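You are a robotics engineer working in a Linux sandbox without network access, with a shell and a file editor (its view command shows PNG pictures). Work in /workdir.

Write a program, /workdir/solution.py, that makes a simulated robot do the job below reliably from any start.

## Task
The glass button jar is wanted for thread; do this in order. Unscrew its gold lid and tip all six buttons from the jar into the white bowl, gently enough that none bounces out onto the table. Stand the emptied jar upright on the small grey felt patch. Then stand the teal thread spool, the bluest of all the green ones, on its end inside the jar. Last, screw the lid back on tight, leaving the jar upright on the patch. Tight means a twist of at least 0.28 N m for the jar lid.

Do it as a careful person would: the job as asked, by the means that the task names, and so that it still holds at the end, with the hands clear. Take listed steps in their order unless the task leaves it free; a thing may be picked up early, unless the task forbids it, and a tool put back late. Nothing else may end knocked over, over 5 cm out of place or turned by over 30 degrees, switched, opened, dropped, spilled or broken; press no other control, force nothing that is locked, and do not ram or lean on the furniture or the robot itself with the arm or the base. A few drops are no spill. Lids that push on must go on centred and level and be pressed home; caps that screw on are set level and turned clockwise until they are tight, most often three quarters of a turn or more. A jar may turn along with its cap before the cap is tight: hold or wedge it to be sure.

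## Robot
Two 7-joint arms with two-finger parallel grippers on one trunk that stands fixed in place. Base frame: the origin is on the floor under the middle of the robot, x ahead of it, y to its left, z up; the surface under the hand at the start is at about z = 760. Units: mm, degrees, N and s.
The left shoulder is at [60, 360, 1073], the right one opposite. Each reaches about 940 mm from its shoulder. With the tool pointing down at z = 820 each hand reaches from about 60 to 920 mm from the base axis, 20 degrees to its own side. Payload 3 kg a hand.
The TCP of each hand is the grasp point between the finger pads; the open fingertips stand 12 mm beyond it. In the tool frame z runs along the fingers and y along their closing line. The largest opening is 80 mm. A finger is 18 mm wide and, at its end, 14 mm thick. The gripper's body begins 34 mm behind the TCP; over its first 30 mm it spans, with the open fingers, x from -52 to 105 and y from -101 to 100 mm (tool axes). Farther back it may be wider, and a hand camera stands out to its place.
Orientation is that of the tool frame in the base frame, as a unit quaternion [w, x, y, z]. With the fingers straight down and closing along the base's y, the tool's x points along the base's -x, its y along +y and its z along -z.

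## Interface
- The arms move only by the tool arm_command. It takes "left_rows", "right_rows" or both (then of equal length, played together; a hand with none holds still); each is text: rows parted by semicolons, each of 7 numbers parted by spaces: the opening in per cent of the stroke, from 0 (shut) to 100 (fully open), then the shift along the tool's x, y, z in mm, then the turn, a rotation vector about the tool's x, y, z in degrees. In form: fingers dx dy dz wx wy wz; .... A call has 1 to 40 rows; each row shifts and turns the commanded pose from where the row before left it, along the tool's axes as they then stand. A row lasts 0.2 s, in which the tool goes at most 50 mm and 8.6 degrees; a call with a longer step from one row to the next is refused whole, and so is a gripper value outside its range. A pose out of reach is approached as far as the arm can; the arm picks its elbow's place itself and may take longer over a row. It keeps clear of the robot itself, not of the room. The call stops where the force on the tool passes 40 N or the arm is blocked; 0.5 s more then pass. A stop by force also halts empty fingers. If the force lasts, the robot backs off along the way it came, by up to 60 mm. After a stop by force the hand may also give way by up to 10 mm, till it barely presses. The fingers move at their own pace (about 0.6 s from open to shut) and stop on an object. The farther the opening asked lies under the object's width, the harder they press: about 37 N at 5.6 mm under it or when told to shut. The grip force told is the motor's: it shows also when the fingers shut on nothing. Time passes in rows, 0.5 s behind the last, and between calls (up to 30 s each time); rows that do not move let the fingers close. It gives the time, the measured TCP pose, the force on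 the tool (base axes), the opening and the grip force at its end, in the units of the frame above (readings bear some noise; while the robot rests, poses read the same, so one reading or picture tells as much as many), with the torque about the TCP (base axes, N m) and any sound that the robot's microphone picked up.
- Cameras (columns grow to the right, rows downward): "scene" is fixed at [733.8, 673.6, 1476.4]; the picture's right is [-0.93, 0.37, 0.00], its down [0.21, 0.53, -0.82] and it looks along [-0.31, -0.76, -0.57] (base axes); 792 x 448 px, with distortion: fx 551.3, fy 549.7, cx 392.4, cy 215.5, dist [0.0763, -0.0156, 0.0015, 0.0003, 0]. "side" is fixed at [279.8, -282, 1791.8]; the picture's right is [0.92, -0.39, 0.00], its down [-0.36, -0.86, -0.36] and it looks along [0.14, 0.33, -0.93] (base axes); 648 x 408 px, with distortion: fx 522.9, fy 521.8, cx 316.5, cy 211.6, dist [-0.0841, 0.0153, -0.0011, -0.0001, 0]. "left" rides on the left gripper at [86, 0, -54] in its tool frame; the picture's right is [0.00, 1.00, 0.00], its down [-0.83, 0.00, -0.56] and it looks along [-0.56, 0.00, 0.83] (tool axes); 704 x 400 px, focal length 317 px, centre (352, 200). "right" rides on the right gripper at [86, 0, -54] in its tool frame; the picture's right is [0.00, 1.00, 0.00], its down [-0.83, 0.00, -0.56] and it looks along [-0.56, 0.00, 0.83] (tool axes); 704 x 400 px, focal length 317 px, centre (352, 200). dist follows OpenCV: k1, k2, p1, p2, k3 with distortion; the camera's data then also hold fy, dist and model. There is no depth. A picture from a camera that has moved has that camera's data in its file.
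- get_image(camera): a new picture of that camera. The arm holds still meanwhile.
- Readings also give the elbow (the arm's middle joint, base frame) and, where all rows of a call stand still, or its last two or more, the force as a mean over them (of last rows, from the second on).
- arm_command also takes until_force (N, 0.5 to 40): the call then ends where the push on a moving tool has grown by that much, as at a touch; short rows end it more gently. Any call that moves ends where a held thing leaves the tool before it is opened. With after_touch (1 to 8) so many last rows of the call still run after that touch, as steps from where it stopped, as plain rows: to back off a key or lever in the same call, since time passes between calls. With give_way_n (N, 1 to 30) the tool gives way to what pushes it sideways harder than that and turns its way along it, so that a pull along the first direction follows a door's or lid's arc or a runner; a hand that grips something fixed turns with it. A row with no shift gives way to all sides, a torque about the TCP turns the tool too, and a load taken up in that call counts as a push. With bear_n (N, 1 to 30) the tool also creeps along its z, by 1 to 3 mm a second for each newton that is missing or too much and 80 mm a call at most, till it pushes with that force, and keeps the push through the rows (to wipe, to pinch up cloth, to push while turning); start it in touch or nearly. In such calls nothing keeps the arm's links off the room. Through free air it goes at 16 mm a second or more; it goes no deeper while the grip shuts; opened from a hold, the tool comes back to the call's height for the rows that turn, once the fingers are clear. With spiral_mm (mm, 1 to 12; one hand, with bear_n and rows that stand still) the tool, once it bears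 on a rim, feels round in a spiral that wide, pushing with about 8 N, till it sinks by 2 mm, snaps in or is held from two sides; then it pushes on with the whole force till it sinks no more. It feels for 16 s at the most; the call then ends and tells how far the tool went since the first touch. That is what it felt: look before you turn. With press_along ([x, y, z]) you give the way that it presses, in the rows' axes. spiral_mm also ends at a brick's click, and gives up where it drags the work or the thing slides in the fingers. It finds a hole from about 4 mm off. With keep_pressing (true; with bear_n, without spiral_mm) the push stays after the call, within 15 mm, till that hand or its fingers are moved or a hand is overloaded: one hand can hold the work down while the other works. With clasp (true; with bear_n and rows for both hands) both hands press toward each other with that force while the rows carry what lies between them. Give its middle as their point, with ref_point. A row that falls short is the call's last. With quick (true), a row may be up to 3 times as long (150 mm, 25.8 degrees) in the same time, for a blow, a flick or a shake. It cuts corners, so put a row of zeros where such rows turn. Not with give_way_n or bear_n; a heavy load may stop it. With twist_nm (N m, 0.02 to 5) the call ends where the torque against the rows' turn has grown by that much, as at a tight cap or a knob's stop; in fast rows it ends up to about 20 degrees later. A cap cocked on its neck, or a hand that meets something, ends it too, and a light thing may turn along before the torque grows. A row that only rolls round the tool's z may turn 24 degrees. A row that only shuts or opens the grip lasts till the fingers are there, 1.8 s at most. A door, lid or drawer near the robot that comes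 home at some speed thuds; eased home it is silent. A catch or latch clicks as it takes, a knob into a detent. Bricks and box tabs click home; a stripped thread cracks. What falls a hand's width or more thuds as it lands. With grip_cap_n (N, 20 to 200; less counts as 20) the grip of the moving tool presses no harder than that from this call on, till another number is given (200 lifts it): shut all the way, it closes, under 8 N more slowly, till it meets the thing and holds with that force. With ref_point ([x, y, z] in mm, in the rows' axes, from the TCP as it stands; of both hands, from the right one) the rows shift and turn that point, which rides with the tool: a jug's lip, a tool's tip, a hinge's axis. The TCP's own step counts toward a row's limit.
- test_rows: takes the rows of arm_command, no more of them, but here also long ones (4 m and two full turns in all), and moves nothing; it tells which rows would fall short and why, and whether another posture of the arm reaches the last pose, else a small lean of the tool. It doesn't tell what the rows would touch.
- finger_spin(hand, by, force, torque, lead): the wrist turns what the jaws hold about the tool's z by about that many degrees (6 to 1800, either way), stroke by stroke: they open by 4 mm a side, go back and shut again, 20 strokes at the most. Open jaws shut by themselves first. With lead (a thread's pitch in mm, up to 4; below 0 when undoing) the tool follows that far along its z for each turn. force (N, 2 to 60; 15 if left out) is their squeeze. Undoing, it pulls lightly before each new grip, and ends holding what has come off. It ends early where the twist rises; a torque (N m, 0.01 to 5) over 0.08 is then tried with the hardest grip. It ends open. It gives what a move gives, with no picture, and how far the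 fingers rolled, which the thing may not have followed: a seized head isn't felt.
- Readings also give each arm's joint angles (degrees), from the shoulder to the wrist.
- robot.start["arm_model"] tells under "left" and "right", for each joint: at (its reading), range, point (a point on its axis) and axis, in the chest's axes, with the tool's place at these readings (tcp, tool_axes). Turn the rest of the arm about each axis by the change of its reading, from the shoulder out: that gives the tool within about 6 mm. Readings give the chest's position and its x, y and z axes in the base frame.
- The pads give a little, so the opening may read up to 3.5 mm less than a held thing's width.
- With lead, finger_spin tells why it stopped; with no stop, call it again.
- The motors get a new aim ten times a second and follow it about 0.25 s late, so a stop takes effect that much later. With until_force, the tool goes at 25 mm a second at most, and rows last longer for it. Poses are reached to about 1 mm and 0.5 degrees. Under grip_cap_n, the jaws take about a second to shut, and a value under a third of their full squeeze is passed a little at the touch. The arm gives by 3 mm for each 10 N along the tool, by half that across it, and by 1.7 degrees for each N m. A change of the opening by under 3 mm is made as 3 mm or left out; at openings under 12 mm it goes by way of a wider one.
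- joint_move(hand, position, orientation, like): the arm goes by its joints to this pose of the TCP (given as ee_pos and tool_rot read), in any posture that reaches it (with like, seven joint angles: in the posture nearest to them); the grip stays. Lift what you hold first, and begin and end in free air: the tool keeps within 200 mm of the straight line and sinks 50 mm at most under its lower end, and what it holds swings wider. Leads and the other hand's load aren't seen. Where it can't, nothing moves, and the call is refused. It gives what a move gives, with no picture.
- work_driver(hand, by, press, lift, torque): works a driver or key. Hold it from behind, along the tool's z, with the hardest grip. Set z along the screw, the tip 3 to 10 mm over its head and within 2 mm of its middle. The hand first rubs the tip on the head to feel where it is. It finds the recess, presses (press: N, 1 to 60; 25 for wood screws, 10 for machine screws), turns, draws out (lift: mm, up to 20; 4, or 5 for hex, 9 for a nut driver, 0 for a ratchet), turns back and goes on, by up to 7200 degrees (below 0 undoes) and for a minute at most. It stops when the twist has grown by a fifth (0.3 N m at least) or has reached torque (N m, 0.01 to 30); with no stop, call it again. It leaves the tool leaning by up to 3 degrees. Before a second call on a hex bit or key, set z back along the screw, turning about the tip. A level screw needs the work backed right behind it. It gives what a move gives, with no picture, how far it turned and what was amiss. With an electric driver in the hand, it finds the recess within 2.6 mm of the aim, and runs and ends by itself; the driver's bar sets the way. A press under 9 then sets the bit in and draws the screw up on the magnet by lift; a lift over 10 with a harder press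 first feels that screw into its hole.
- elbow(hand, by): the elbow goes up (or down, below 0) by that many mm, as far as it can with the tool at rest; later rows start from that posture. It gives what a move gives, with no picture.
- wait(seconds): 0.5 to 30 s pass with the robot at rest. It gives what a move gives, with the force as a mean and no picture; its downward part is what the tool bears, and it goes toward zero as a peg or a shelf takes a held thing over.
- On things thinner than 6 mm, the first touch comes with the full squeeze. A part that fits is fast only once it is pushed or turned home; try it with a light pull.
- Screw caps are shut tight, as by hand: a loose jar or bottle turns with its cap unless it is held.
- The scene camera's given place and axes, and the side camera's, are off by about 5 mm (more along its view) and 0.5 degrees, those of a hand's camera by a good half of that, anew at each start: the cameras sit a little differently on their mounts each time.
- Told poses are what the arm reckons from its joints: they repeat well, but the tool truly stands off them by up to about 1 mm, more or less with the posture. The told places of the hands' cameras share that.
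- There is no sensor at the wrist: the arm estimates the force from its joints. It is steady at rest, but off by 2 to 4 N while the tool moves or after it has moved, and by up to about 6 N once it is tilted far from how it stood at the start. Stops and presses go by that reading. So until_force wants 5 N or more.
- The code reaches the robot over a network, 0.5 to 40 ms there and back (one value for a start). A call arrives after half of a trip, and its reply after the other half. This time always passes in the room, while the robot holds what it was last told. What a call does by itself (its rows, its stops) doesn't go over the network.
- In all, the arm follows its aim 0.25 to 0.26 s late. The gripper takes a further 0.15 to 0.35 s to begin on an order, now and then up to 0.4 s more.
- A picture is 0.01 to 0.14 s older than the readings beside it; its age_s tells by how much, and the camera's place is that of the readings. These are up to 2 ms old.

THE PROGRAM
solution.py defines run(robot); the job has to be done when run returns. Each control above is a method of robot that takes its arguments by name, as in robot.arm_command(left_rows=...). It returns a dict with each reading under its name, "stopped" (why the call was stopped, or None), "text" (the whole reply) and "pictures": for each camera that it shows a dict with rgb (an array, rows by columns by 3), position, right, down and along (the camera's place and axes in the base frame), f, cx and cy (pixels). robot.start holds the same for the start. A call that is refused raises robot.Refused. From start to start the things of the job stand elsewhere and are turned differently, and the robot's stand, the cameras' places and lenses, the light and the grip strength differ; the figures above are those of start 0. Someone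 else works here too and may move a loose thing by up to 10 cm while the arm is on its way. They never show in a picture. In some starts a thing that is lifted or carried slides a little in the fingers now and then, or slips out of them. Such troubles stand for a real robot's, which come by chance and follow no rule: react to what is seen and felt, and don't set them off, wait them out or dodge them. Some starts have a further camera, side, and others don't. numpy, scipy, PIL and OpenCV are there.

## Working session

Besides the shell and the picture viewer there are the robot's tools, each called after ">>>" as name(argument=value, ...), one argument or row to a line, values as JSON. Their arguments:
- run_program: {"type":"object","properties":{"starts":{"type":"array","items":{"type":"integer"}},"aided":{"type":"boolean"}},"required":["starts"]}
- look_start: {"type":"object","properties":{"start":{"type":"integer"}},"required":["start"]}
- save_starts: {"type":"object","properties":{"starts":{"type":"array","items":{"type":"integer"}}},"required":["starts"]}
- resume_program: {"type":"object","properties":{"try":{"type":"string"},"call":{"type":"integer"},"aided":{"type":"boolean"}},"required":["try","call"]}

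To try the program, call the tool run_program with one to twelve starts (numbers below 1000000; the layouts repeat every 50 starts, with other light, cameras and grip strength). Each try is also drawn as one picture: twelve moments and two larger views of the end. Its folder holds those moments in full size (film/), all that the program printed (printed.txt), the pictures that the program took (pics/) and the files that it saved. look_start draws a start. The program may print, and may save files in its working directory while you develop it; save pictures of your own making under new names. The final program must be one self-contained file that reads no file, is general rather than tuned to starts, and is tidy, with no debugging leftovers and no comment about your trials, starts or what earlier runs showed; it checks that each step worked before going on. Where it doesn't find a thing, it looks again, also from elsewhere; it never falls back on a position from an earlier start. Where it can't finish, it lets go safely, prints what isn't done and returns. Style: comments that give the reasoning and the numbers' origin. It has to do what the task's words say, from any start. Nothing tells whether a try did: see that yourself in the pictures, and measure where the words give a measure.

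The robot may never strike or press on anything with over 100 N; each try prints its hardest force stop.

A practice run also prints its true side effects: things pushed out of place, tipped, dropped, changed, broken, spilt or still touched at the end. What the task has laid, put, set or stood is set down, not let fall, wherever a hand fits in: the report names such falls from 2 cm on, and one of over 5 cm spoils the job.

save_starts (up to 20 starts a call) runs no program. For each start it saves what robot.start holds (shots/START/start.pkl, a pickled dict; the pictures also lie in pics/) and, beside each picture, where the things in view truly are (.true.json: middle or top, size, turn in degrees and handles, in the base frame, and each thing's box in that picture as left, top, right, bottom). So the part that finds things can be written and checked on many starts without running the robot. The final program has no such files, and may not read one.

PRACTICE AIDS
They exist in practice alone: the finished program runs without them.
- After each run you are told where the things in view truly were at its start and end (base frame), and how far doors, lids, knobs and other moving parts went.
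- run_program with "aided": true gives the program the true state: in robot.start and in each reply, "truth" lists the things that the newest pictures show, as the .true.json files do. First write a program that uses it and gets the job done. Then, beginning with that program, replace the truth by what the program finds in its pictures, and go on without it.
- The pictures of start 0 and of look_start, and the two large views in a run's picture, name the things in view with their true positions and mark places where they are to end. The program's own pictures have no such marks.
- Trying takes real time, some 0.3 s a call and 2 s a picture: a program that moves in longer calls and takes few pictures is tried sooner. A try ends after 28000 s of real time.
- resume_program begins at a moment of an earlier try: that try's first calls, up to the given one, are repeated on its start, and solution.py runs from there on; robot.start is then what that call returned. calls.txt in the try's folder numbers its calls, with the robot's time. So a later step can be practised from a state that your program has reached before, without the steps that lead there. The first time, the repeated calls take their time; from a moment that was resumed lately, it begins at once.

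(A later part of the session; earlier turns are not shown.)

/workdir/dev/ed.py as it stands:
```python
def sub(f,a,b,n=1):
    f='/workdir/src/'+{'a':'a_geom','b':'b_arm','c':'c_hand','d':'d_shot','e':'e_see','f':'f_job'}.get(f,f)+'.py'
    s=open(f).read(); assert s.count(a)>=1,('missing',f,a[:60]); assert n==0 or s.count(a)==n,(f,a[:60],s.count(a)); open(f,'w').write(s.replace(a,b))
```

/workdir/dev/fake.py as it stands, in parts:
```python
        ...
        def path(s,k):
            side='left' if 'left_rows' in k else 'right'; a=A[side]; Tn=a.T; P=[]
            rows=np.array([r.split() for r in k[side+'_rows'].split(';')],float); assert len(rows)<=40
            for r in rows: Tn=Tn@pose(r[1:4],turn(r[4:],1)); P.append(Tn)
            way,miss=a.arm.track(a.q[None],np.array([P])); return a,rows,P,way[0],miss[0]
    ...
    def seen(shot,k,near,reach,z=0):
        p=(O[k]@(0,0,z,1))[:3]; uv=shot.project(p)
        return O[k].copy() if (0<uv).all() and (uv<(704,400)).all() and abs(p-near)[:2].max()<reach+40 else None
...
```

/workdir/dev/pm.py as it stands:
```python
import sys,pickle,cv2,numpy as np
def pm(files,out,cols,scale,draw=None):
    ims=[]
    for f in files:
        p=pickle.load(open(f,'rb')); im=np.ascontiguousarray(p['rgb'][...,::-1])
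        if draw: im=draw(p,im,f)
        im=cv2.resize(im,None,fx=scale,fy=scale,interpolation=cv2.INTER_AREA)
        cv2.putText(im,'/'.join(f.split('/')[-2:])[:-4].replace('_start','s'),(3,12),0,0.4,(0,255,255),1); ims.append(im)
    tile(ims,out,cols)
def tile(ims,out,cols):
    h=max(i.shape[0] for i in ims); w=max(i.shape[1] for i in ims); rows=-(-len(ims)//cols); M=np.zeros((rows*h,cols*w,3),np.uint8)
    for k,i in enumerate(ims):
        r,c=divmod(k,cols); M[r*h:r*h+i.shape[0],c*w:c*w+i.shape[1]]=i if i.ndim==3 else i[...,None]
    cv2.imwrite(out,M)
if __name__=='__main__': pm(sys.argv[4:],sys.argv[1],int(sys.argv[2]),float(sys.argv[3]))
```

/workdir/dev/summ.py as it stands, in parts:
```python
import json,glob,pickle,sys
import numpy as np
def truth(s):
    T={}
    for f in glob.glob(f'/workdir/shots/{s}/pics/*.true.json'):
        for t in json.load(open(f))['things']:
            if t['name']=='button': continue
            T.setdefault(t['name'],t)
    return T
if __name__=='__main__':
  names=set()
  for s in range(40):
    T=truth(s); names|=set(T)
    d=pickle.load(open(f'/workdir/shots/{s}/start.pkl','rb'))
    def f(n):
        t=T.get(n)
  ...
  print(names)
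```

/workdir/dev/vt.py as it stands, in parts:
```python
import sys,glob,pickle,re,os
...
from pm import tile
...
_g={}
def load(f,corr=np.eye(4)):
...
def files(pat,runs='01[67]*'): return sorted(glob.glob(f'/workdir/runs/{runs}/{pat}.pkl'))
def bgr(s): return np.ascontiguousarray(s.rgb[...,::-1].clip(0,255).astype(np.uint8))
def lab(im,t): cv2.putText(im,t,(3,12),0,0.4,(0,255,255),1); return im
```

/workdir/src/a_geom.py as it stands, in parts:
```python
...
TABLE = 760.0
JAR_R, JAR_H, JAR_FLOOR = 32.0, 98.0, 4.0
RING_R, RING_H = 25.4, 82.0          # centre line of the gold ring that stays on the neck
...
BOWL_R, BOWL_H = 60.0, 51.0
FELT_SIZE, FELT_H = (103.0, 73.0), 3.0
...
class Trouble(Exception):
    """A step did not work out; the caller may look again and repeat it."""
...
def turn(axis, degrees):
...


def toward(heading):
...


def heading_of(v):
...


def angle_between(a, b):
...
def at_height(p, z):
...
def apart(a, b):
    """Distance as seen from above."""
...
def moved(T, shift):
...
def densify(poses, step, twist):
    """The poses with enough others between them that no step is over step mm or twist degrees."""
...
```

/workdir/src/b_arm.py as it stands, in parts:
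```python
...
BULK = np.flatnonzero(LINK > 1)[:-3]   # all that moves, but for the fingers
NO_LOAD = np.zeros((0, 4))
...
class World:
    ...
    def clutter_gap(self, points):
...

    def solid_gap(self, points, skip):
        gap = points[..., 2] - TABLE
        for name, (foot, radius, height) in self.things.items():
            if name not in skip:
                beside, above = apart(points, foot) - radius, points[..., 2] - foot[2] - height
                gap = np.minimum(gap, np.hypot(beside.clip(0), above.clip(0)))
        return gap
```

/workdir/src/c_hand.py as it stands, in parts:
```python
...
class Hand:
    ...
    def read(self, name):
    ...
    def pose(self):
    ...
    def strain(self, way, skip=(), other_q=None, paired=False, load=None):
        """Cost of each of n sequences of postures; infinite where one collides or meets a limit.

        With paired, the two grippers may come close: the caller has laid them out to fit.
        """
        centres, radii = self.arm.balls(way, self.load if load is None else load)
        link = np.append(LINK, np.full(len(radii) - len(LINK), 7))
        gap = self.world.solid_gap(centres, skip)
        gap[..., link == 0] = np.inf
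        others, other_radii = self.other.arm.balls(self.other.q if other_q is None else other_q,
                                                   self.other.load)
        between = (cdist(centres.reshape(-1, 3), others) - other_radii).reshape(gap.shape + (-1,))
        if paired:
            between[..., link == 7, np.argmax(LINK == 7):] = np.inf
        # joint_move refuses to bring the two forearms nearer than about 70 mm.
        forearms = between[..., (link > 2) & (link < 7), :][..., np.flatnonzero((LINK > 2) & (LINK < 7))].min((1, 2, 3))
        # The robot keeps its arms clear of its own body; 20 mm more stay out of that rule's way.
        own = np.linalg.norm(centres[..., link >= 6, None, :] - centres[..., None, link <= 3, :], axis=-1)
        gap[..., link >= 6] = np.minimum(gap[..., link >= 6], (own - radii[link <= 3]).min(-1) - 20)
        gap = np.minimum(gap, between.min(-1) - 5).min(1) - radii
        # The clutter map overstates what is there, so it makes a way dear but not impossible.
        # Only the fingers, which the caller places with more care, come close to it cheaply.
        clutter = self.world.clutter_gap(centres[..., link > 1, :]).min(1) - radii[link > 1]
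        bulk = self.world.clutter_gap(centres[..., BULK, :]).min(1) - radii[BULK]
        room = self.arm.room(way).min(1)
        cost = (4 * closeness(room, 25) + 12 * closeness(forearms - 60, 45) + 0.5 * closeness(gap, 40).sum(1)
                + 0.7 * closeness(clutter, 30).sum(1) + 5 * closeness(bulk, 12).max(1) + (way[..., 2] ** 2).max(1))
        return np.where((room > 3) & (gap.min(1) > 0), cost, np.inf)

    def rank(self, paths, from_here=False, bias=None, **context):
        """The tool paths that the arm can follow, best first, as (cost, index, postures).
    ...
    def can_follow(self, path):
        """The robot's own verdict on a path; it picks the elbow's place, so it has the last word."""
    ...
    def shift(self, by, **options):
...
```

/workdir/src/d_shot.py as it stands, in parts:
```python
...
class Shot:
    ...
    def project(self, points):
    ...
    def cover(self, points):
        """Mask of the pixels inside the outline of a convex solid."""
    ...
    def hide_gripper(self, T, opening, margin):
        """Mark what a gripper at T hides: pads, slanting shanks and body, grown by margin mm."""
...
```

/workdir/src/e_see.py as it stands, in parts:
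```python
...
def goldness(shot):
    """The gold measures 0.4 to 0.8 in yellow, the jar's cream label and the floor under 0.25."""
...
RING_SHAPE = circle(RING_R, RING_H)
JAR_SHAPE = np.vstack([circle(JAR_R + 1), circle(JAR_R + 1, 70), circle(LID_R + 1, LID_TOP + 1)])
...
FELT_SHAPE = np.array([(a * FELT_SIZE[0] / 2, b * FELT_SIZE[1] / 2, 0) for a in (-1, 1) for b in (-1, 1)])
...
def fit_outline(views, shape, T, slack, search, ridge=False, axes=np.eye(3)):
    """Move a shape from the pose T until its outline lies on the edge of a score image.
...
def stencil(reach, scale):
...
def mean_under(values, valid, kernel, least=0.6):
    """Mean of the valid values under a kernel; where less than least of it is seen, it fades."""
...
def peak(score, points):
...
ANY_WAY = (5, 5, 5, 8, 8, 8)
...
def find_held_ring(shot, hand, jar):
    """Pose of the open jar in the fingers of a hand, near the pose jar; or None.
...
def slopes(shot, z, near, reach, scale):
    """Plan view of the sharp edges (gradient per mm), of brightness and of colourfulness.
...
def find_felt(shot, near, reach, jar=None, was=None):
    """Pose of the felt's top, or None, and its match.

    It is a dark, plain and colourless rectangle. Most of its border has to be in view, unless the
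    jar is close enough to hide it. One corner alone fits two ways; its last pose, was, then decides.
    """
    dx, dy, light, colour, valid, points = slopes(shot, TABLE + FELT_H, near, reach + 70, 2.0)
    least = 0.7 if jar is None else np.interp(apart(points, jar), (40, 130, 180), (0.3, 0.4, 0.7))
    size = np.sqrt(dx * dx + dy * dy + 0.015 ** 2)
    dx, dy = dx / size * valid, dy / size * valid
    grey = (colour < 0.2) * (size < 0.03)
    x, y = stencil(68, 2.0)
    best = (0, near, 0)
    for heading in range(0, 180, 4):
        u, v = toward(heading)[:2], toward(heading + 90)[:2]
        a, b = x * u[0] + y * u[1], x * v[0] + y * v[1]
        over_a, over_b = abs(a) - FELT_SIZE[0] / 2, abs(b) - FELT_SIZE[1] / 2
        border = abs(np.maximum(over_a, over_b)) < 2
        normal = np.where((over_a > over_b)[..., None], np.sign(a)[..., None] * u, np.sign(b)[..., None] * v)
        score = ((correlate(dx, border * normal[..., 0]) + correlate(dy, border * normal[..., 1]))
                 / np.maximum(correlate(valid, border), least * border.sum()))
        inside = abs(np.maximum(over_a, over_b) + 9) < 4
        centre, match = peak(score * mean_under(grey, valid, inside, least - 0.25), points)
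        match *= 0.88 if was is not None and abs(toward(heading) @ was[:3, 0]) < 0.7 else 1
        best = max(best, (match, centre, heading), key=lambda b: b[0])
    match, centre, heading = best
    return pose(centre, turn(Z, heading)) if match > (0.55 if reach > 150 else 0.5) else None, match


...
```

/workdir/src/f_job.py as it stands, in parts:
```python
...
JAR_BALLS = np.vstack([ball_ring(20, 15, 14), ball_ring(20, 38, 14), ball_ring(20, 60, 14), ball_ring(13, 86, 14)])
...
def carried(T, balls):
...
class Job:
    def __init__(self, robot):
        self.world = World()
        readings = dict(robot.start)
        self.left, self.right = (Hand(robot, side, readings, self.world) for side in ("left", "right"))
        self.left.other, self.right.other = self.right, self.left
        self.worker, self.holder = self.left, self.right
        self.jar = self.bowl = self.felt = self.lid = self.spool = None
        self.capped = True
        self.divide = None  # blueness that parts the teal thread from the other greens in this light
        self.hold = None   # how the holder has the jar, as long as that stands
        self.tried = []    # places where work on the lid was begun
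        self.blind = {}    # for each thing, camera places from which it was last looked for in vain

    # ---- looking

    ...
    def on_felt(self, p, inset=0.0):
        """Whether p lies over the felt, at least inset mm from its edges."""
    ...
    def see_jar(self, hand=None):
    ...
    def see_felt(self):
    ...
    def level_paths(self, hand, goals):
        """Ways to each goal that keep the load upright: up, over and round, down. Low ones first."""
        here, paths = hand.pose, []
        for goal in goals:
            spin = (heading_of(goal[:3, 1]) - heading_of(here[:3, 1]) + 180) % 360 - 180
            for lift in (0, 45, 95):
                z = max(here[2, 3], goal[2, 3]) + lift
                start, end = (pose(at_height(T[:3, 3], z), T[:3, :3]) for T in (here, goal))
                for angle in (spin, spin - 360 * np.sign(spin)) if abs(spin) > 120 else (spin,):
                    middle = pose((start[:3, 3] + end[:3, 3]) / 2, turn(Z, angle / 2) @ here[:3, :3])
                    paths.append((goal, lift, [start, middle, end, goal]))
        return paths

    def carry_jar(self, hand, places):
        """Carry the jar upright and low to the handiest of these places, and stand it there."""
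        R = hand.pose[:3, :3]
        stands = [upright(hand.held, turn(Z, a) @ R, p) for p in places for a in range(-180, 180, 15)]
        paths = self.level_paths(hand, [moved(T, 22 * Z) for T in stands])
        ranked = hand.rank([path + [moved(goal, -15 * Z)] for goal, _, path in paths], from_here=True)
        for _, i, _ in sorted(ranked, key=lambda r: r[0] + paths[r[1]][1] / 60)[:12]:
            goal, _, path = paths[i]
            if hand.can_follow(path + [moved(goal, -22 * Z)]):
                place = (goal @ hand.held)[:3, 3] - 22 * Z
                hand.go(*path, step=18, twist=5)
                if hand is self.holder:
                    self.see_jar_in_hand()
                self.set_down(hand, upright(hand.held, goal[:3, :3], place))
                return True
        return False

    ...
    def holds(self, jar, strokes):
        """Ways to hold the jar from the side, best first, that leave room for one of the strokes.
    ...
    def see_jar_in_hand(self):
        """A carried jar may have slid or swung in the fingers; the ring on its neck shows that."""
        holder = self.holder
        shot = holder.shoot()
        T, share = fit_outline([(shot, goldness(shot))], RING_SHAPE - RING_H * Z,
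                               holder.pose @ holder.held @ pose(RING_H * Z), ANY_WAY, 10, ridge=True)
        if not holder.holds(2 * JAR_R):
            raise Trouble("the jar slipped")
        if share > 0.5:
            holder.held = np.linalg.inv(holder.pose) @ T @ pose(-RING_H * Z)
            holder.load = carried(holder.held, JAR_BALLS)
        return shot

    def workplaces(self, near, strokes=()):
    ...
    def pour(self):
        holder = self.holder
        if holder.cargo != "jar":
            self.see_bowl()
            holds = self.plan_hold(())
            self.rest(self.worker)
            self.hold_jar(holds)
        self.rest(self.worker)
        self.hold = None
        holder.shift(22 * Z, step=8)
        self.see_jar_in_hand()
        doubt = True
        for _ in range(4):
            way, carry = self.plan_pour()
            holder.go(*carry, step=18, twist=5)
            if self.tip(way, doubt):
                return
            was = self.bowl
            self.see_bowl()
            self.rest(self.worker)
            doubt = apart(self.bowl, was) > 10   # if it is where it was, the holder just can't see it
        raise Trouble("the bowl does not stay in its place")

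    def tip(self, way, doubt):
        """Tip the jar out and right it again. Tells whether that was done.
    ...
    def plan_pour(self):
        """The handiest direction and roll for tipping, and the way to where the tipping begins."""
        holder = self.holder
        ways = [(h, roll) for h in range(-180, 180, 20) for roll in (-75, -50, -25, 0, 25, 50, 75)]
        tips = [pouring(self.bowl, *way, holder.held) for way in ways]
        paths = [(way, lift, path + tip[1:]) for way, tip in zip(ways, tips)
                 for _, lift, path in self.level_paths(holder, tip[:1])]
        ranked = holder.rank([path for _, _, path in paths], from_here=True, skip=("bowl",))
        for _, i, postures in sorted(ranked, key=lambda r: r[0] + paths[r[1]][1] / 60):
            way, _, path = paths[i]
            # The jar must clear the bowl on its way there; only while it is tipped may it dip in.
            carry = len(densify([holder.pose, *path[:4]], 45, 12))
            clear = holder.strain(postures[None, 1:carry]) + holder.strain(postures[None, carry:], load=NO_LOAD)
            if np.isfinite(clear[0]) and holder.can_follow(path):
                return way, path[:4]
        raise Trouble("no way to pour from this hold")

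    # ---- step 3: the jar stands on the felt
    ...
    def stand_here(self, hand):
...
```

View /tmp/a.png

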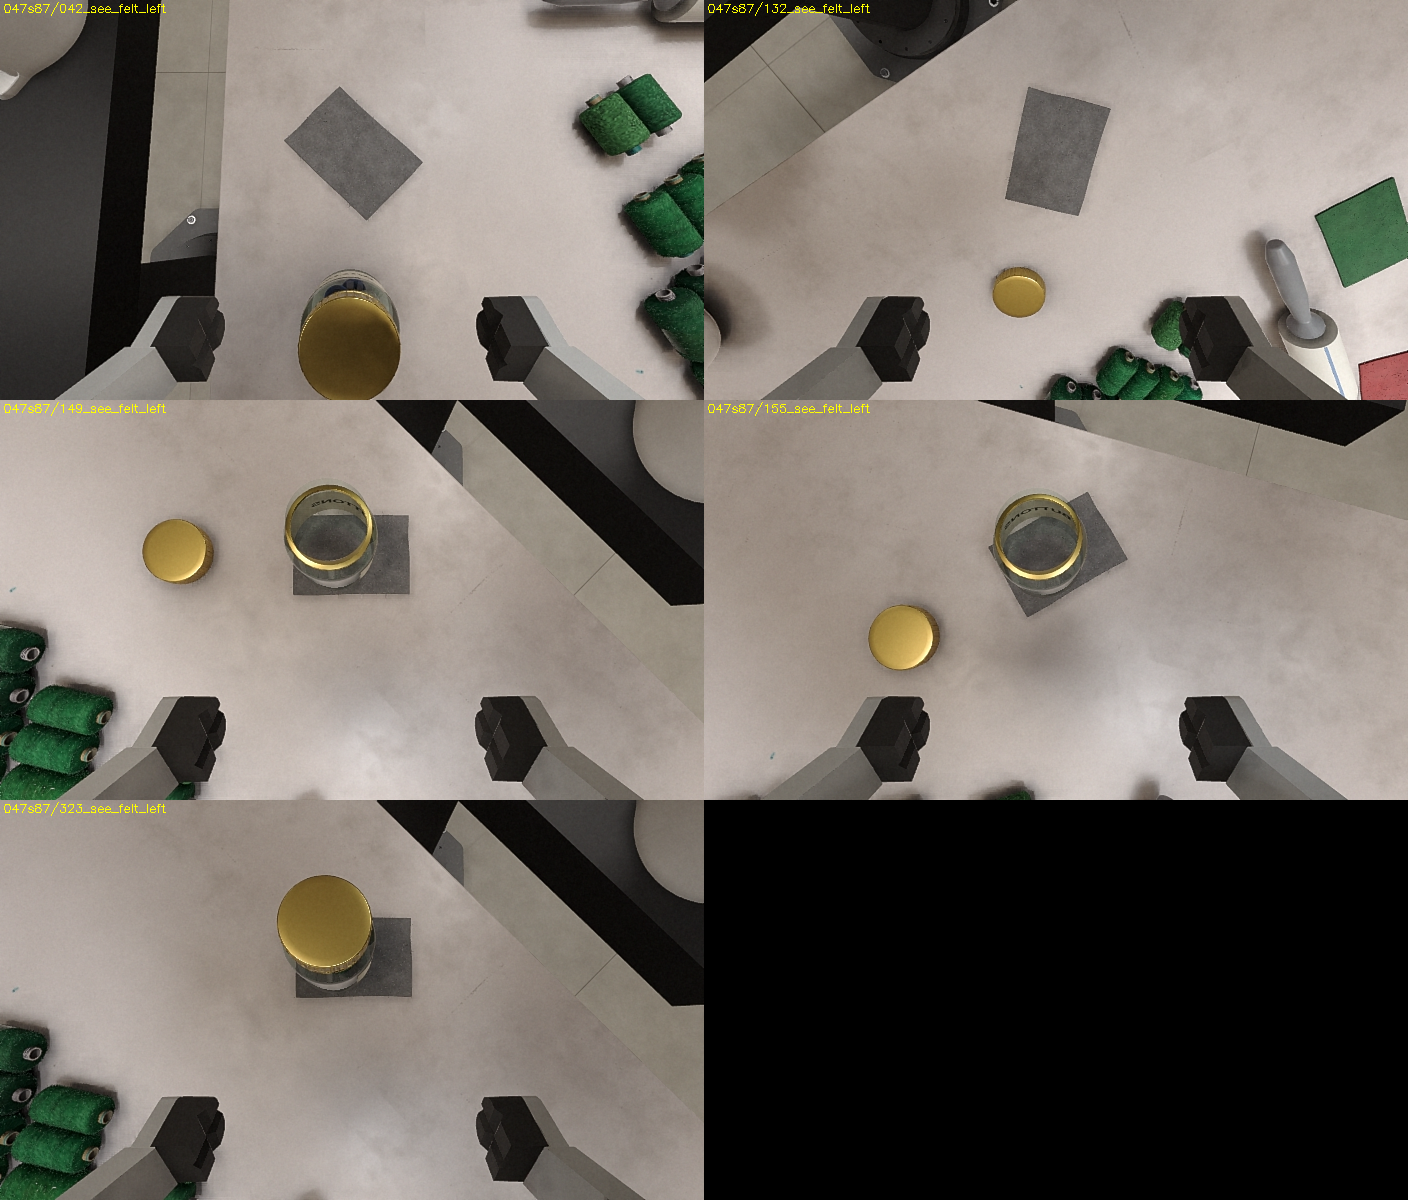

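```bash
cd /workdir; cat > dev/mk_felt.py <<'E'
exec(open('/workdir/dev/vt.py').read())
fs=files('*_see_felt_*','0[234]*'); print(len(fs))
out=[];seen=set()
for f in fs:
    s=load(f); t=s.T.get('felt patch'); j=s.T.get('button jar')
    if t is None: continue
    key=(os.path.dirname(f).split('start')[-1],tuple((s.place/15).round()),None if j is None else tuple((j['c']/6).round()))
    if key in seen: continue
    seen.add(key)
    jar=None if j is None else j['c']-49*Z
    s.hide_gripper(s.p['other'],s.p.get('other_opening',80),4) if 'other' in s.p else 0
    if jar is not None: s.shown[s.cover(JAR_SHAPE+jar)]=0
    was=pose(at_height(t['c'],763),turn(Z,t['turn']+90 if 'turn' in t else t['yaw']+90))
    dx,dy,light,colour,valid,points=slopes(s,763,t['c'],180,2.0)
    loc=(points-was[:3,3])@was[:3,:3]; ins=valid&(abs(loc[...,0])<45)&(abs(loc[...,1])<30)
    rel=np.median(light[ins])-np.percentile(light[valid],75) if ins.any() else np.nan
    out.append((f,jar,was,rel))
pickle.dump(out,open('/tmp/felts.pk','wb')); r=np.array([o[3] for o in out]); print(len(out),np.nanpercentile(r,(0,1,10,50,90,99,100)))
E
python3 dev/mk_felt.py
cat > dev/b_felt.py <<'E'
exec(open('/workdir/dev/vt.py').read())
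out=pickle.load(open('/tmp/felts.pk','rb')); rng=np.random.default_rng(1); M=[]; bad=[]
mode=sys.argv[1]; sel=sys.argv[2] if len(sys.argv)>2 else ''
for f,jar,true,_ in out:
    on=jar is not None and apart(jar,true[:3,3])<60
    if sel=='on' and not on or sel not in ('','on') and sel not in f: continue
    s=load(f); s.hide_gripper(s.p['other'],s.p.get('other_opening',80),4) if 'other' in s.p else 0
    if jar is not None: s.shown[s.cover(JAR_SHAPE+jar)]=0
    was={'same':true,'none':None,'moved':moved(true,rng.uniform(10,100)*toward(rng.uniform(0,360)))}[mode]
    T,m=find_felt(s,true[:3,3] if was is None else was[:3,3],110,jar,was)
    ok=T is not None and apart(T[:3,3],true[:3,3])<7 and abs(T[:3,0]@true[:3,0])>0.98
    if ok: M.append((m,apart(T[:3,3],true[:3,3])))
    else:
        print(s.name,on,round(m,2),None if T is None else ((T-true)[:2,3],round(angle_between(T[:3,0],true[:3,0]))))
        im=bgr(s)
        for P,col in ((true,(0,255,0)),(T,(0,0,255))):
            if P is not None: cv2.polylines(im,[s.project(FELT_SHAPE[[0,1,3,2]]@P[:3,:3].T+P[:3,3]).astype(np.int32)],True,col)
        bad.append(lab(im,s.name))
print(len(M),np.percentile(M,(0,2,10,50,90,100),axis=0).T)
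if bad: tile(bad[:8],'/tmp/a.png',2)
E
time python3 dev/b_felt.py same
```

```text
588
338 [-1.02 -0.98 -0.82 -0.66 -0.54 -0.5  -0.43]
022s5/175_see_felt_left True 0.36 None
022s5/180_see_felt_left True 0 None
022s5/182_see_felt_left True 0.09 None
022s5/184_see_felt_left True 0.42 None
022s5/186_see_felt_left True 0 None
022s5/188_see_felt_left True 0 None
022s5/190_see_felt_left True 0 None
022s5/193_see_felt_left True 0 None
022s5/201_see_felt_left True 0.26 None
022s5/205_see_felt_left True 0 None
022s5/213_see_felt_left True 0 None
022s5/215_see_felt_left True 0.0 None
026s5/320_see_felt_left True 0.45 None
026s5/328_see_felt_left True 0.15 None
026s5/330_see_felt_left True 0.39 None
026s5/334_see_felt_left True 0.0 None
026s5/336_see_felt_left True 0.25 None
026s5/338_see_felt_left True 0.14 None
026s5/340_see_felt_left True 0 None
031s0/310_see_felt_left True 0.5 None
031s0/317_see_felt_left True 0.47 None
031s0/321_see_felt_left True 0.61 (array([-80., 128.]), 63)
031s0/324_see_felt_left True 0 None
031s0/326_see_felt_left True 0 None
031s0/328_see_felt_left True 0 None
031s0/331_see_felt_left True 0 None
031s0/345_see_felt_left True 0.02 None
031s0/349_see_felt_left True 0 None
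031s0/351_see_felt_left True 0.25 None
031s0/355_see_felt_left True 0 None
031s0/357_see_felt_left True 0 None
031s0/359_see_felt_left True 0 None
031s0/373_see_felt_left True 0 None
031s0/387_see_felt_left True 0 None
031s0/390_see_felt_left True 0 None
031s0/418_see_felt_left True 0 None
031s0/420_see_felt_left True 0.0 None
031s0/487_see_felt_left True 0.03 None
031s0/506_see_felt_left True 0 None
031s0/508_see_felt_left True 0 None
031s0/526_see_felt_left True 0.26 None
031s0/537_see_felt_left True 0 None
033s38/169_see_felt_left True 0 None
033s38/172_see_felt_left True 0.34 None
033s38/174_see_felt_left True 0.24 None
033s38/179_see_felt_left True 0.01 None
033s38/182_see_felt_left True 0.14 None
033s38/184_see_felt_left True 0.14 None
033s38/186_see_felt_left True 0 None
033s38/199_see_felt_left True 0.44 None
033s38/201_see_felt_left True 0.37 None
033s38/209_see_felt_left True 0.35 None
033s38/273_see_felt_left True 0.16 None
033s38/275_see_felt_left True 0.43 None
033s38/278_see_felt_left True 0 None
033s38/282_see_felt_left True 0.18 None
033s38/284_see_felt_left True 0.22 None
033s38/289_see_felt_left True 0 None
033s38/293_see_felt_left True 0 None
033s38/295_see_felt_left True 0.17 None
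033s38/300_see_felt_left True 0 None
033s38/362_see_felt_left True 0 None
033s38/365_see_felt_left True 0 None
033s38/370_see_felt_left True 0.54 (array([-20., -12.]), 180)
033s38/392_see_felt_left True 0 None
047s50/1010_see_felt_left True 0.82 (array([-62., -16.]), 21)
047s50/1015_see_felt_left True 0.5 (array([20., -8.]), 91)
047s50/1038_see_felt_left True 0.58 (array([18., -6.]), 91)
047s50/1056_see_felt_left True 0.82 (array([-62., -16.]), 21)
047s50/1061_see_felt_left True 0.49 None
047s50/169_see_felt_left True 0.71 (array([18., -6.]), 91)
047s50/188_see_felt_left True 0.82 (array([-64., -14.]), 21)
047s50/193_see_felt_left True 0.5 (array([-96., 112.]), 25)
047s50/216_see_felt_left True 0.58 (array([18., -6.]), 91)
047s50/355_see_felt_left True 0.69 (array([16., -6.]), 91)
047s50/416_see_felt_left True 0.67 (array([16., -6.]), 91)
047s50/511_see_felt_left True 0.67 (array([18., -6.]), 91)
047s50/606_see_felt_left True 0.62 (array([18., -6.]), 91)
047s50/748_see_felt_left True 0.65 (array([16., -6.]), 91)
259 [[0.5  0.58 0.7  0.78 0.85 0.89]
 [0.   0.   0.   2.   2.83 5.66]]
real	2m3.012s
user	2m2.817s
sys	0m0.219s
```

```bash
cd /workdir; python3 - <<'E'
exec(open('dev/ed.py').read())
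sub('e','''    It is a dark, plain and colourless rectangle. Most of its border has to be in view, unless the
    jar is close enough to hide it. One corner alone fits two ways; its last pose, was, then decides.
    """
    dx, dy, light, colour, valid, points = slopes(shot, TABLE + FELT_H, near, reach + 70, 2.0)
''','''    It is a plain and colourless rectangle, darker than the table by 0.4 to 1 in log brightness.
    Most of its border has to be in view, unless the jar is close enough to hide it. One corner alone
    fits two ways, so a match counts for less the more it differs from the felt's last pose, was.
    """
    dx, dy, light, colour, valid, points = slopes(shot, TABLE + FELT_H, near, reach + 70, 2.0)
    if not valid.any():
        return None, 0.0
''')
sub('e','''    grey = (colour < 0.2) * (size < 0.03)
    x, y = stencil(68, 2.0)
    best = (0, near, 0)
''','''    grey = (colour < 0.2) * (size < 0.03) * (abs(light - np.percentile(light[valid], 75) + 0.8) < 0.55)
    x, y = stencil(68, 2.0)
    best = (0, 0, None)
''')
sub('e','''        centre, match = peak(score * mean_under(grey, valid, inside, least - 0.25), points)
        match *= 0.88 if was is not None and abs(toward(heading) @ was[:3, 0]) < 0.7 else 1
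        best = max(best, (match, centre, heading), key=lambda b: b[0])
    match, centre, heading = best
    return pose(centre, turn(Z, heading)) if match > (0.55 if reach > 150 else 0.5) else None, match
''','''        score *= mean_under(grey, valid, inside, least - 0.25)
        belief = score if was is None else (score * np.interp(apart(points, was[:3, 3]), (8, 20), (1, 0.85))
                                            * (1 if abs(toward(heading) @ was[:3, 0]) > 0.9 else 0.65))
        match, weight = peak(belief, score)
        best = max(best, (weight, match, pose(peak(belief, points)[0], turn(Z, heading))), key=lambda b: b[0])
    _, match, T = best
    return T if match > (0.55 if reach > 150 else 0.5) else None, match
''')
E
python3 - <<'E'
exec(open('/workdir/dev/vt.py').read())
out=pickle.load(open('/tmp/felts.pk','rb')); keep=[]
for o in out:
    s=load(o[0])
    if np.linalg.norm(s.place-o[2][:3,3])<330 and np.linalg.norm(s.project(o[2][:3,3])-(352,156))<130: keep.append(o)
print(len(keep)); pickle.dump(keep,open('/tmp/felts.pk','wb'))
E
(python3 dev/b_felt.py same > /tmp/o1 &  python3 dev/b_felt.py moved > /tmp/o2; wait); cat /tmp/o1; echo; cat /tmp/o2
```

```text
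248
033s38/199_see_felt_left True 0.44 None
047s50/1015_see_felt_left True 0.41 None
047s50/1061_see_felt_left True 0.42 None
047s50/193_see_felt_left True 0.42 None
047s50/416_see_felt_left True 0.48 None
047s50/748_see_felt_left True 0.48 None
242 [[0.51 0.53 0.7  0.79 0.85 0.88]
 [0.   0.   0.   2.   2.83 5.66]]

033s38/162_see_felt_left True 0.47 None
033s38/199_see_felt_left True 0.39 None
047s50/1015_see_felt_left True 0.43 None
047s50/1061_see_felt_left True 0.44 None
047s50/193_see_felt_left True 0.41 None
047s50/416_see_felt_left True 0.55 (array([ -97.58, -137.51]), 25)
047s50/748_see_felt_left True 0.49 None
241 [[0.52 0.56 0.71 0.79 0.85 0.88]
 [0.08 0.41 0.77 1.94 3.17 5.24]]
```

```bash
cd /workdir; python3 - <<'E'
exec(open('dev/ed.py').read())
sub('f','''        T, share = fit_outline([(shot, goldness(shot))], RING_SHAPE - RING_H * Z,
                               holder.pose @ holder.held @ pose(RING_H * Z), ANY_WAY, 10, ridge=True)
        if not holder.holds(2 * JAR_R):
            raise Trouble("the jar slipped")
        if share > 0.5:
            holder.held = np.linalg.inv(holder.pose) @ T @ pose(-RING_H * Z)
            holder.load = carried(holder.held, JAR_BALLS)
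        return shot
''','''        T = find_held_ring(shot, holder.pose, holder.pose @ holder.held)
        if not holder.holds(2 * JAR_R):
            raise Trouble("the jar slipped")
        if T is not None:
            holder.held = np.linalg.inv(holder.pose) @ T
            holder.load = carried(holder.held, JAR_BALLS)
        return shot

    def lift_jar(self):
        """Lift the held jar clear of the table, and make sure that it has come along."""
        holder = self.holder
        self.hold = None
        holder.shift(22 * Z, step=8)
        self.see_jar_in_hand()
        if np.linalg.inv(holder.held)[2, 3] > 64:   # from 66 mm up the glass narrows and gives no hold
            self.stand_here(holder)
            raise Trouble("the jar slid in the fingers")
''')
sub('f','''        self.hold = None
        holder.shift(22 * Z, step=8)
        self.see_jar_in_hand()
        doubt = True
''','''        self.lift_jar()
        doubt = True
''')
sub('f','''        self.hold = None
        holder.shift(22 * Z, step=8)
        self.see_jar_in_hand()
        paths = [laying_over''','''        self.lift_jar()
        paths = [laying_over''')
sub('f','''        """Ways to each goal that keep the load upright: up, over and round, down. Low ones first."""
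        here, paths = hand.pose, []
        for goal in goals:
            spin = (heading_of(goal[:3, 1]) - heading_of(here[:3, 1]) + 180) % 360 - 180
            for lift in (0, 45, 95):
                z = max(here[2, 3], goal[2, 3]) + lift
                start, end = (pose(at_height(T[:3, 3], z), T[:3, :3]) for T in (here, goal))
                for angle in (spin, spin - 360 * np.sign(spin)) if abs(spin) > 120 else (spin,):
                    middle = pose((start[:3, 3] + end[:3, 3]) / 2, turn(Z, angle / 2) @ here[:3, :3])
                    paths.append((goal, lift, [start, middle, end, goal]))
        return paths
''','''        """Ways to each goal that keep the jar upright: up, over and round, down; each with a cost.

        The jar may slide or slip out on the way, so it is best kept low and not over the bowl.
        """
        here, paths = hand.pose, []
        for goal in goals:
            spin = (heading_of(goal[:3, 1]) - heading_of(here[:3, 1]) + 180) % 360 - 180
            line = np.linspace(here[:3, 3], goal[:3, 3], 31)
            routes = [(line[15], lift, lift / 60) for lift in (0, 45, 95)]
            if apart(line, self.bowl).min() < BOWL_R + JAR_R + 10:
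                aside = 180 * toward(heading_of(line[-1] - line[0]) + 90)
                routes = [(self.bowl + aside, 0, 0.5), (self.bowl - aside, 0, 0.5), (line[15], 70, 4)]
            for via, lift, cost in routes:
                z = max(here[2, 3], goal[2, 3]) + lift
                start, end = (pose(at_height(T[:3, 3], z), T[:3, :3]) for T in (here, goal))
                for angle in (spin, spin - 360 * np.sign(spin)) if abs(spin) > 120 else (spin,):
                    middle = pose(at_height(via, z), turn(Z, angle / 2) @ here[:3, :3])
                    paths.append((cost, [start, middle, end, goal]))
        return paths
''')
sub('f','''        paths = self.level_paths(hand, [moved(T, 22 * Z) for T in stands])
        ranked = hand.rank([path + [moved(goal, -15 * Z)] for goal, _, path in paths], from_here=True)
        for _, i, _ in sorted(ranked, key=lambda r: r[0] + paths[r[1]][1] / 60)[:12]:
            goal, _, path = paths[i]
            if hand.can_follow''','''        if not stands:
            return False
        costs, paths = zip(*self.level_paths(hand, [moved(T, 22 * Z) for T in stands]))
        for _, i, _ in hand.rank([path + [moved(path[-1], -15 * Z)] for path in paths], True, costs)[:12]:
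            path, goal = paths[i], paths[i][-1]
            if hand.can_follow''')
sub('f','''        paths = [(way, lift, path + tip[1:]) for way, tip in zip(ways, tips)
                 for _, lift, path in self.level_paths(holder, tip[:1])]
        ranked = holder.rank([path for _, _, path in paths], from_here=True, skip=("bowl",))
        for _, i, postures in sorted(ranked, key=lambda r: r[0] + paths[r[1]][1] / 60):
            way, _, path = paths[i]
            # The jar must clear the bowl on its way there; only while it is tipped may it dip in.
            carry = len(densify([holder.pose, *path[:4]], 45, 12))
            clear = holder.strain(postures[None, 1:carry]) + holder.strain(postures[None, carry:], load=NO_LOAD)
            if np.isfinite(clear[0]) and holder.can_follow(path):
                return way, path[:4]
        raise Trouble("no way to pour from this hold")
''','''        ways, costs, paths = zip(*[(way, cost, path + tip[1:]) for way, tip in zip(ways, tips)
                                   for cost, path in self.level_paths(holder, tip[:1])])
        clear = []
        for cost, i, postures in holder.rank(paths, True, costs, skip=("bowl",)):
            # Jar and arm must keep off the bowl on their way there; only when tipped may the jar dip in.
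            carry = len(densify([holder.pose, *paths[i][:4]], 45, 12))
            cost += holder.strain(postures[None, 1:carry])[0] / 2
            if np.isfinite(cost + holder.strain(postures[None, carry:], load=NO_LOAD)[0]):
                clear.append((cost, i))
        for _, i in sorted(clear):
            if holder.can_follow(paths[i]):
                return ways[i], paths[i][:4]
        raise Trouble("no way to pour from this hold")
''')
sub('f','''        for _ in range(4):
            self.see_felt()
            if holder.cargo != "jar":
                self.see_jar()
                if self.on_felt(self.jar, 29):   # the radius of its foot
''','''        for inset in (29, 29, 29, 26, 20):   # its foot has a radius of 29 mm; at last, most of it has to do
            self.see_felt()
            if holder.cargo != "jar":
                self.see_jar()
                if self.on_felt(self.jar, inset):
''')
sub('b','''    def solid_gap(self, points, skip):
        gap = points[..., 2] - TABLE
''','''    def things_gap(self, points, skip):
        gap = np.full(points.shape[:-1], np.inf)
''')
sub('c','''        gap = self.world.solid_gap(centres, skip)
''','''        things = self.world.things_gap(centres, skip)
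        gap = np.minimum(things, centres[..., 2] - TABLE)
''')
sub('c','''        bulk = self.world.clutter_gap(centres[..., BULK, :]).min(1) - radii[BULK]
''','''        # The corners of the gripper's body stand out of its balls by up to 8 mm.
        bulk = np.minimum(self.world.clutter_gap(centres[..., BULK, :]), things[..., BULK] - 8).min(1) - radii[BULK]
''')
E
grep -n solid_gap -r src dev; cat dev/fake.py | head -80; ./lg 047_start73 196 262 | cut -c1-200 | grep -v "find_\|shot"
```

```text
"""Offline stand-in: kinematics only, finders answer from the truth. usage: fake.py layouts... (log in /tmp/fake/N/log.txt)"""
import os
os.environ['OMP_NUM_THREADS']=os.environ['OPENBLAS_NUM_THREADS']='1'
import sys,glob,pickle,time,io,contextlib
sys.path.insert(0,'/workdir/dev')
from summ import truth
def one(n):
    G={'__name__':'x'}; exec('\n'.join(open(f).read() for f in sorted(glob.glob('/workdir/src/*.py'))),G); globals().update({k:v for k,v in G.items() if k[:2]!='__'})
    start=pickle.load(open(f'/workdir/shots/{n%40}/start.pkl','rb')); T=truth(n%40); c=lambda k:np.array(T[k]['centre'],float)
    sp=c('thread spool'); d=np.rint((sp[:2]-(758,89))/5).astype(int)
    O=dict(jar=pose(at_height(c('button jar'),760)),bowl=pose(at_height(c('damping bowl'),760)),felt=pose(at_height(c('felt patch'),763),turn(Z,T['felt patch']['yaw']+90)),spool=pose(at_height(sp,777.5),swing(Z,toward(-59))))
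    if n>=40:
        rng=np.random.default_rng(n)
        for _ in range(100):
            k=('jar','bowl','felt')[n//40%3]; p=O[k][:3,3]+rng.uniform(40,100)*toward(rng.uniform(0,360)); r=dict(jar=35,bowl=62,felt=62)
            if all(apart(p,O[j][:3,3])>r[k]+r[j] for j in r if j!=k) and sp[0]-758+240+r[k]*.7<p[0]<sp[0]-200: O[k][:3,3]=p; break
    O['lid']=O['jar']@pose(101*Z); St=dict(turn=0.0,on=True,rolled=0,t=0.0,tilt=0,injar=False)
    h,bare=pickle.load(open('/workdir/dev/clutter5.pk','rb')); h=ndimage.shift(h,d,order=0,mode='nearest'); bare=ndimage.shift(bare,d,order=0,mode='nearest')
    G['clutter_map']=lambda pairs:(h,bare)
    class H: pass
    A={}
    for s in('left','right'):
        a=A[s]=H(); a.arm=Arm(start,s); a.q=np.radians(start[s+'_joint angles']); a.T=a.arm.tcp(a.q); a.open=80; a.hold=None
        a.mount=np.linalg.inv(a.T)@told_pose(start['pictures'][s])
    W=dict(jar=62.4,lid=53,spool=34.6)
    jarheld=lambda a:any(x.hold=='jar' for x in A.values() if x is not a)
    def reply(stopped=None,text=''):
        r=dict(stopped=stopped,text=text,t=St['t'])
        for s,a in A.items():
            r.update({s+'_ee_pos':a.T[:3,3].round(1).tolist(),s+'_tool_rot':np.roll(Rotation.from_matrix(a.T[:3,:3]).as_quat(),1).tolist(),s+'_opening':a.open,s+'_joint angles':np.degrees(a.q).tolist(),s+'_force':[0,0,0],s+'_moment':[0,0,(1 if a.hold=='lid' else -1)*np.clip((-St['turn']+25)/25,0,1)*(St['on'] and any(x.hold=='lid' for x in A.values()) and St.get('off',False))]})
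        return r
    def setpose(a,Tn):
        if a.hold=='lid' and St['on'] and jarheld(a): St['turn']=max(0,St['turn']+(heading_of(Tn[:3,1])-heading_of(a.T[:3,1])+180)%360-180)
        a.T=Tn
        if a.hold:
            k='jar' if a.hold=='lid' and St['on'] and not jarheld(a) else a.hold
            if not(k=='lid' and St['on']): O[k]=Tn@a.rel[k]
            St['tilt']=max(St['tilt'],angle_between(O['jar'][:3,2],Z))
        if St['on']: O['lid']=O['jar']@pose((101+min(3,St['turn']/90))*Z)
        if St['injar']: O['spool']=O['jar']@pose(32*Z)
    def base(p): l=np.linalg.inv(O['felt'])@np.append(p,1); return 763 if (abs(l[:2])<(51,36)).all() else 760
    def touch(a,Tn):
        up=Tn[2,3]>a.T[2,3]
        if a.hold=='lid' and St['on'] and jarheld(a):
            if up and St['turn']>290: St['on']=False; St['off']=True; return False
            return up
        if not a.hold: return a.open<1 and min((PAD_CORNERS@Tn[:3,:3].T+Tn[:3,3])[:,2])<795
        k='jar' if a.hold=='lid' and St['on'] else a.hold
        p=(Tn@a.rel[k])[:3,3]
        if up: return False
        if k=='lid' and apart(p,O['jar'][:3,3])<10 and p[2]<O['jar'][2,3]+104: St['on']=True; St['turn']=274; return True
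        return p[2]-dict(jar=0,lid=15,spool=17.5)[k]<base(p)
    class R:
        class Refused(Exception): pass
        def __init__(s): s.start=dict(start,**reply())
        def joint_move(s,hand,position,orientation,like):
            a=A[hand]; St['t']+=1+np.degrees(abs(np.radians(like)-a.q).max())/40; a.q=np.radians(like); setpose(a,pose(position,Rotation.from_quat(np.roll(orientation,-1)).as_matrix())); return reply()
        def path(s,k):
            side='left' if 'left_rows' in k else 'right'; a=A[side]; Tn=a.T; P=[]
            rows=np.array([r.split() for r in k[side+'_rows'].split(';')],float); assert len(rows)<=40
            for r in rows: Tn=Tn@pose(r[1:4],turn(r[4:],1)); P.append(Tn)
            way,miss=a.arm.track(a.q[None],np.array([P])); return a,rows,P,way[0],miss[0]
        def test_rows(s,**k): return dict(text='fall short' if s.path(k)[4]>8 else 'ok')
        def arm_command(s,**k):
            a,rows,P,way,miss=s.path(k); St['t']+=.5+.2*len(rows)
            if np.linalg.norm(rows[:,1:4],axis=1).max()>50 or np.linalg.norm(rows[:,4:],axis=1).max()>8.6: raise s.Refused('step')
            if miss>8: a.q=way[-1]; setpose(a,a.arm.tcp(a.q)); return reply(text='out of reach')
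            g=rows[0,0]*.8
            if g>0:
                if a.hold=='spool' and apart(O['spool'][:3,3],O['jar'][:3,3])<4: St['injar']=True; St['fall']=O['spool'][2,3]-O['jar'][2,3]-32
                a.hold=None; a.open=g
            elif a.open>0 and not a.hold:
                near=lambda k,z:np.linalg.norm((O[k]@(0,0,z,1))[:3]-a.T[:3,3])
                a.hold=next((k for k,z,r in(('lid',-2,10),('jar',53,12),('jar',98,8),('spool',0,30)) if near(k,z)<r),None)
                a.open=(48 if a.hold=='jar' and a.T[2,3]>850 else W[a.hold]) if a.hold else 0; a.rel={k:np.linalg.inv(a.T)@O[k] for k in O}
            for Tn,q in zip(P,way):
                if 'until_force' in k and touch(a,Tn): return reply('touch')
                if 'twist_nm' in k and St['turn']<20: return reply('twist')
                if a.open<1 and not a.hold and a.T[2,3]<815 and abs(Tn[2,3]-a.T[2,3])<.1 and apart(Tn[:3,3],O['spool'][:3,3])<60:
                    O['spool']=moved(O['spool'],(Tn-a.T)[:3,3]/2)
 196 284.7 left.fingers 0 opening 34.5 
 198 286.4 see_spool_in_hand .
 198 286.4 <pick_spool -> True 
 203 294.0 line_up
 205 298.5 REFUSED joint_move it found no way there; nothing moved gap 68 (start 217 end 77) links 7 4
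 208 301.1 see_spool_in_hand . .
 211 302.1 see_spool_in_hand . .
 211 302.1 descend left T[356.1 43.5 876.4] z[-41 75 -52] 4
 212 305.2 left.feel T[356.1 43.5 876.4] z[-41 75 -52] -> False T[356.4 43. 876.5] z[-41 75 -52] 
 213 306.1 left.fingers 55 opening 55.4 
 214 307.4 REFUSED joint_move it found no way there; nothing moved gap 37 (start 84 end 85) links 7 1
 214 307.4 REFUSED joint_move it found no way there; nothing moved gap 37 (start 84 end 249) links 7 1
 214 307.4 !! rest the right arm cannot get there
 214 307.4 !! insert_spool the right arm cannot get there
 214 307.4 !! spool_to_jar the right arm cannot get there
 214 307.4 let_go 
 214 307.4 free_worker 
 214 307.4 free_holder 
 221 320.4 spool_to_jar 
 221 320.4 jar_to_felt 
 221 320.4 see_felt 
 224 324.0 <see_felt [353.6 52.4 763.] err [-0.4 -1.6] 
 224 324.0 see_jar 
 226 325.6 <see_jar [349.6 52.3 763.] err [-2.4 -0.7] 
 226 325.6 spool_in_jar 
 226 325.6 see_jar 
 228 327.0 <see_jar [350.2 53. 763.] err [-1.8 -0.] 
 230 328.3 <spool_in_jar -> 0.30 
 230 328.3 keep_spool_upright 
 230 328.3 spool_in_jar 
 230 328.3 see_jar 
 232 329.5 <see_jar [350.2 53. 763.] err [-1.8 -0.] 
 234 330.7 <spool_in_jar -> 0.28 
 234 330.7 close_jar 
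 234 330.7 see_jar 
 236 332.0 <see_jar [349.9 53. 763.] err [-2.1 -0.] 
 236 332.0 keep_spool_upright 
 236 332.0 spool_in_jar 
 236 332.0 see_jar 
 238 332.9 <see_jar [349.9 52.9 763.] err [-2.1 -0.1] 
 240 334.1 <spool_in_jar -> 0.41 
 240 334.1 plan_hold ((40,-40),(10,-50),(-10,-50))
 240 334.1 see_jar 
 242 335.3 <see_jar [350. 53.1 763.] err [-2. 0.1] 
 242 335.3 holds [350. 53.1 763.] ((40,-40),(10,-50),(-10,-50))
 242 335.3 <holds -> [14] 
 242 335.3 <plan_hold -> [14] 
 242 335.3 pick_lid 
 242 335.3 see_lid 
 244 337.7 <see_lid [498.7 191.5 775.] err [-2.3 -0.5] 
 245 338.9 left.fingers 80 opening 80.0 
 250 344.9 descend left T[498.7 191.9 775.8] z[0 -42 -91] 3
 251 346.8 left.feel T[498.7 191.9 775.8] z[0 -42 -91] -> False T[499. 192.4 775.5] z[0 -42 -91] 
 251 346.8 take left lid T[498.7 191.1 775.]  54
 252 348.5 left.fingers 0 opening 53.0 
 253 350.0 lid_hand_over [5]
 255 351.6 hold_jar [14]
 256 352.4 right.fingers 80 opening 80.0 
 257 354.5 REFUSED joint_move it found no way there; nothing moved gap 96 (start 214 end 106) links 7 4
```

```bash
cd /workdir; sed -n 80,140p dev/fake.py
```

```text
                    O['spool']=moved(O['spool'],(Tn-a.T)[:3,3]/2)
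                a.q=q; setpose(a,Tn)
            return reply()
        def get_image(s,camera):
            a=A[camera]; F=a.T@a.mount
            return dict(reply(),pictures={camera:dict(rgb=np.full((400,704,3),100,np.uint8),position=F[:3,3],right=F[:3,0],down=F[:3,1],along=F[:3,2],f=317,cx=352,cy=200)})
    def seen(shot,k,near,reach,z=0):
        p=(O[k]@(0,0,z,1))[:3]; uv=shot.project(p)
        return O[k].copy() if (0<uv).all() and (uv<(704,400)).all() and abs(p-near)[:2].max()<reach+40 else None
    def fit(views,shape,T,*a,**k):
        if shape is G['SPOOL_SHAPE']: Tn=O['spool'].copy(); return (Tn if Tn[:3,2]@T[:3,2]>0 else Tn@pose(0*Z,turn(X,180))),1.
        if shape is G['LID_SHAPE'] or shape is G['CAPPED_SHAPE']: return O['lid'].copy(),1.
        return O['jar']@pose((82-shape[0,2])*Z),1.
    def obstacles(shot,spool):
        ax,ac=toward(-59),toward(31); u,v=np.meshgrid(np.arange(-24,25,1.5),np.arange(-17,18,1.5)); B=u.reshape(-1,1)*ax+v.reshape(-1,1)*ac+at_height(sp,777.5)
        return np.vstack([B-34.5*ac,B-69*ac,B-62*ax-20*ac])
    G.update(table_tint=lambda p:np.ones(3,np.float32),goldness=lambda s:None,tealness=lambda s,d:None,open_side_up=lambda *a:False,fit_outline=fit,obstacles_round=obstacles,
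      find_lid=lambda shot,z,near,reach,*a,**k:seen(shot,'lid',near,reach) if abs(O['lid'][2,3]-z)<20 else None,
      find_ring=lambda shot,b,near,reach,*a:seen(shot,'jar',near,reach,82),
      find_bowl=lambda shot,near,reach,least=0:(lambda t:(t,.6*(t is not None)))(seen(shot,"bowl",near,reach,51) if not least else O["bowl"].copy()),
      find_felt=lambda shot,near,reach,*a:(lambda t:(t,.8*(t is not None)))(seen(shot,'felt',near,reach)),
      find_spool=lambda shot,near,reach,d:seen(shot,'spool',near,reach),
      bluest_green=lambda shot,near,reach:(O['spool'][:3,3].copy(),.7*(seen(shot,'spool',near,reach) is not None),.4),
      spool_lean=lambda shot,jar:(5 if n%2 and not St.setdefault("rock",[]) and not St["rock"].append(1) else 0) if apart(O["spool"][:3,3],O["jar"][:3,3])<20 else None,
      buttons_in=lambda *a:0)
    exec(open('/workdir/dev/dbg.py').read().replace("pickle.dump(p,","(p,").replace("open(name, 'wb')","0"),G)
    os.makedirs(f'/tmp/fake/{n}',exist_ok=True); os.chdir(f'/tmp/fake/{n}'); out=io.StringIO(); t0=time.process_time()
    with contextlib.redirect_stdout(out): G['run'](R())
    l=(np.linalg.inv(O['felt'])@O['jar'][:,3])[:2]
    L=[x for x in out.getvalue().strip().split('\n') if not x.startswith('The lid is')]
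    return f"{n}: t {St['t']:.0f} cpu {time.process_time()-t0:.0f} calls {G['DBG']['calls']} felt {l.round()} tilt {St['tilt']:.0f} fall {St.get('fall',0):.0f} turn {St['turn']:.0f} | "+' / '.join(dict.fromkeys(L))[-330:]
if __name__=='__main__':
    from multiprocessing import Pool
    with Pool(2,maxtasksperchild=1) as p:
        for r in p.imap(one,[int(x) for x in sys.argv[1:]]): print(r,flush=True)
```

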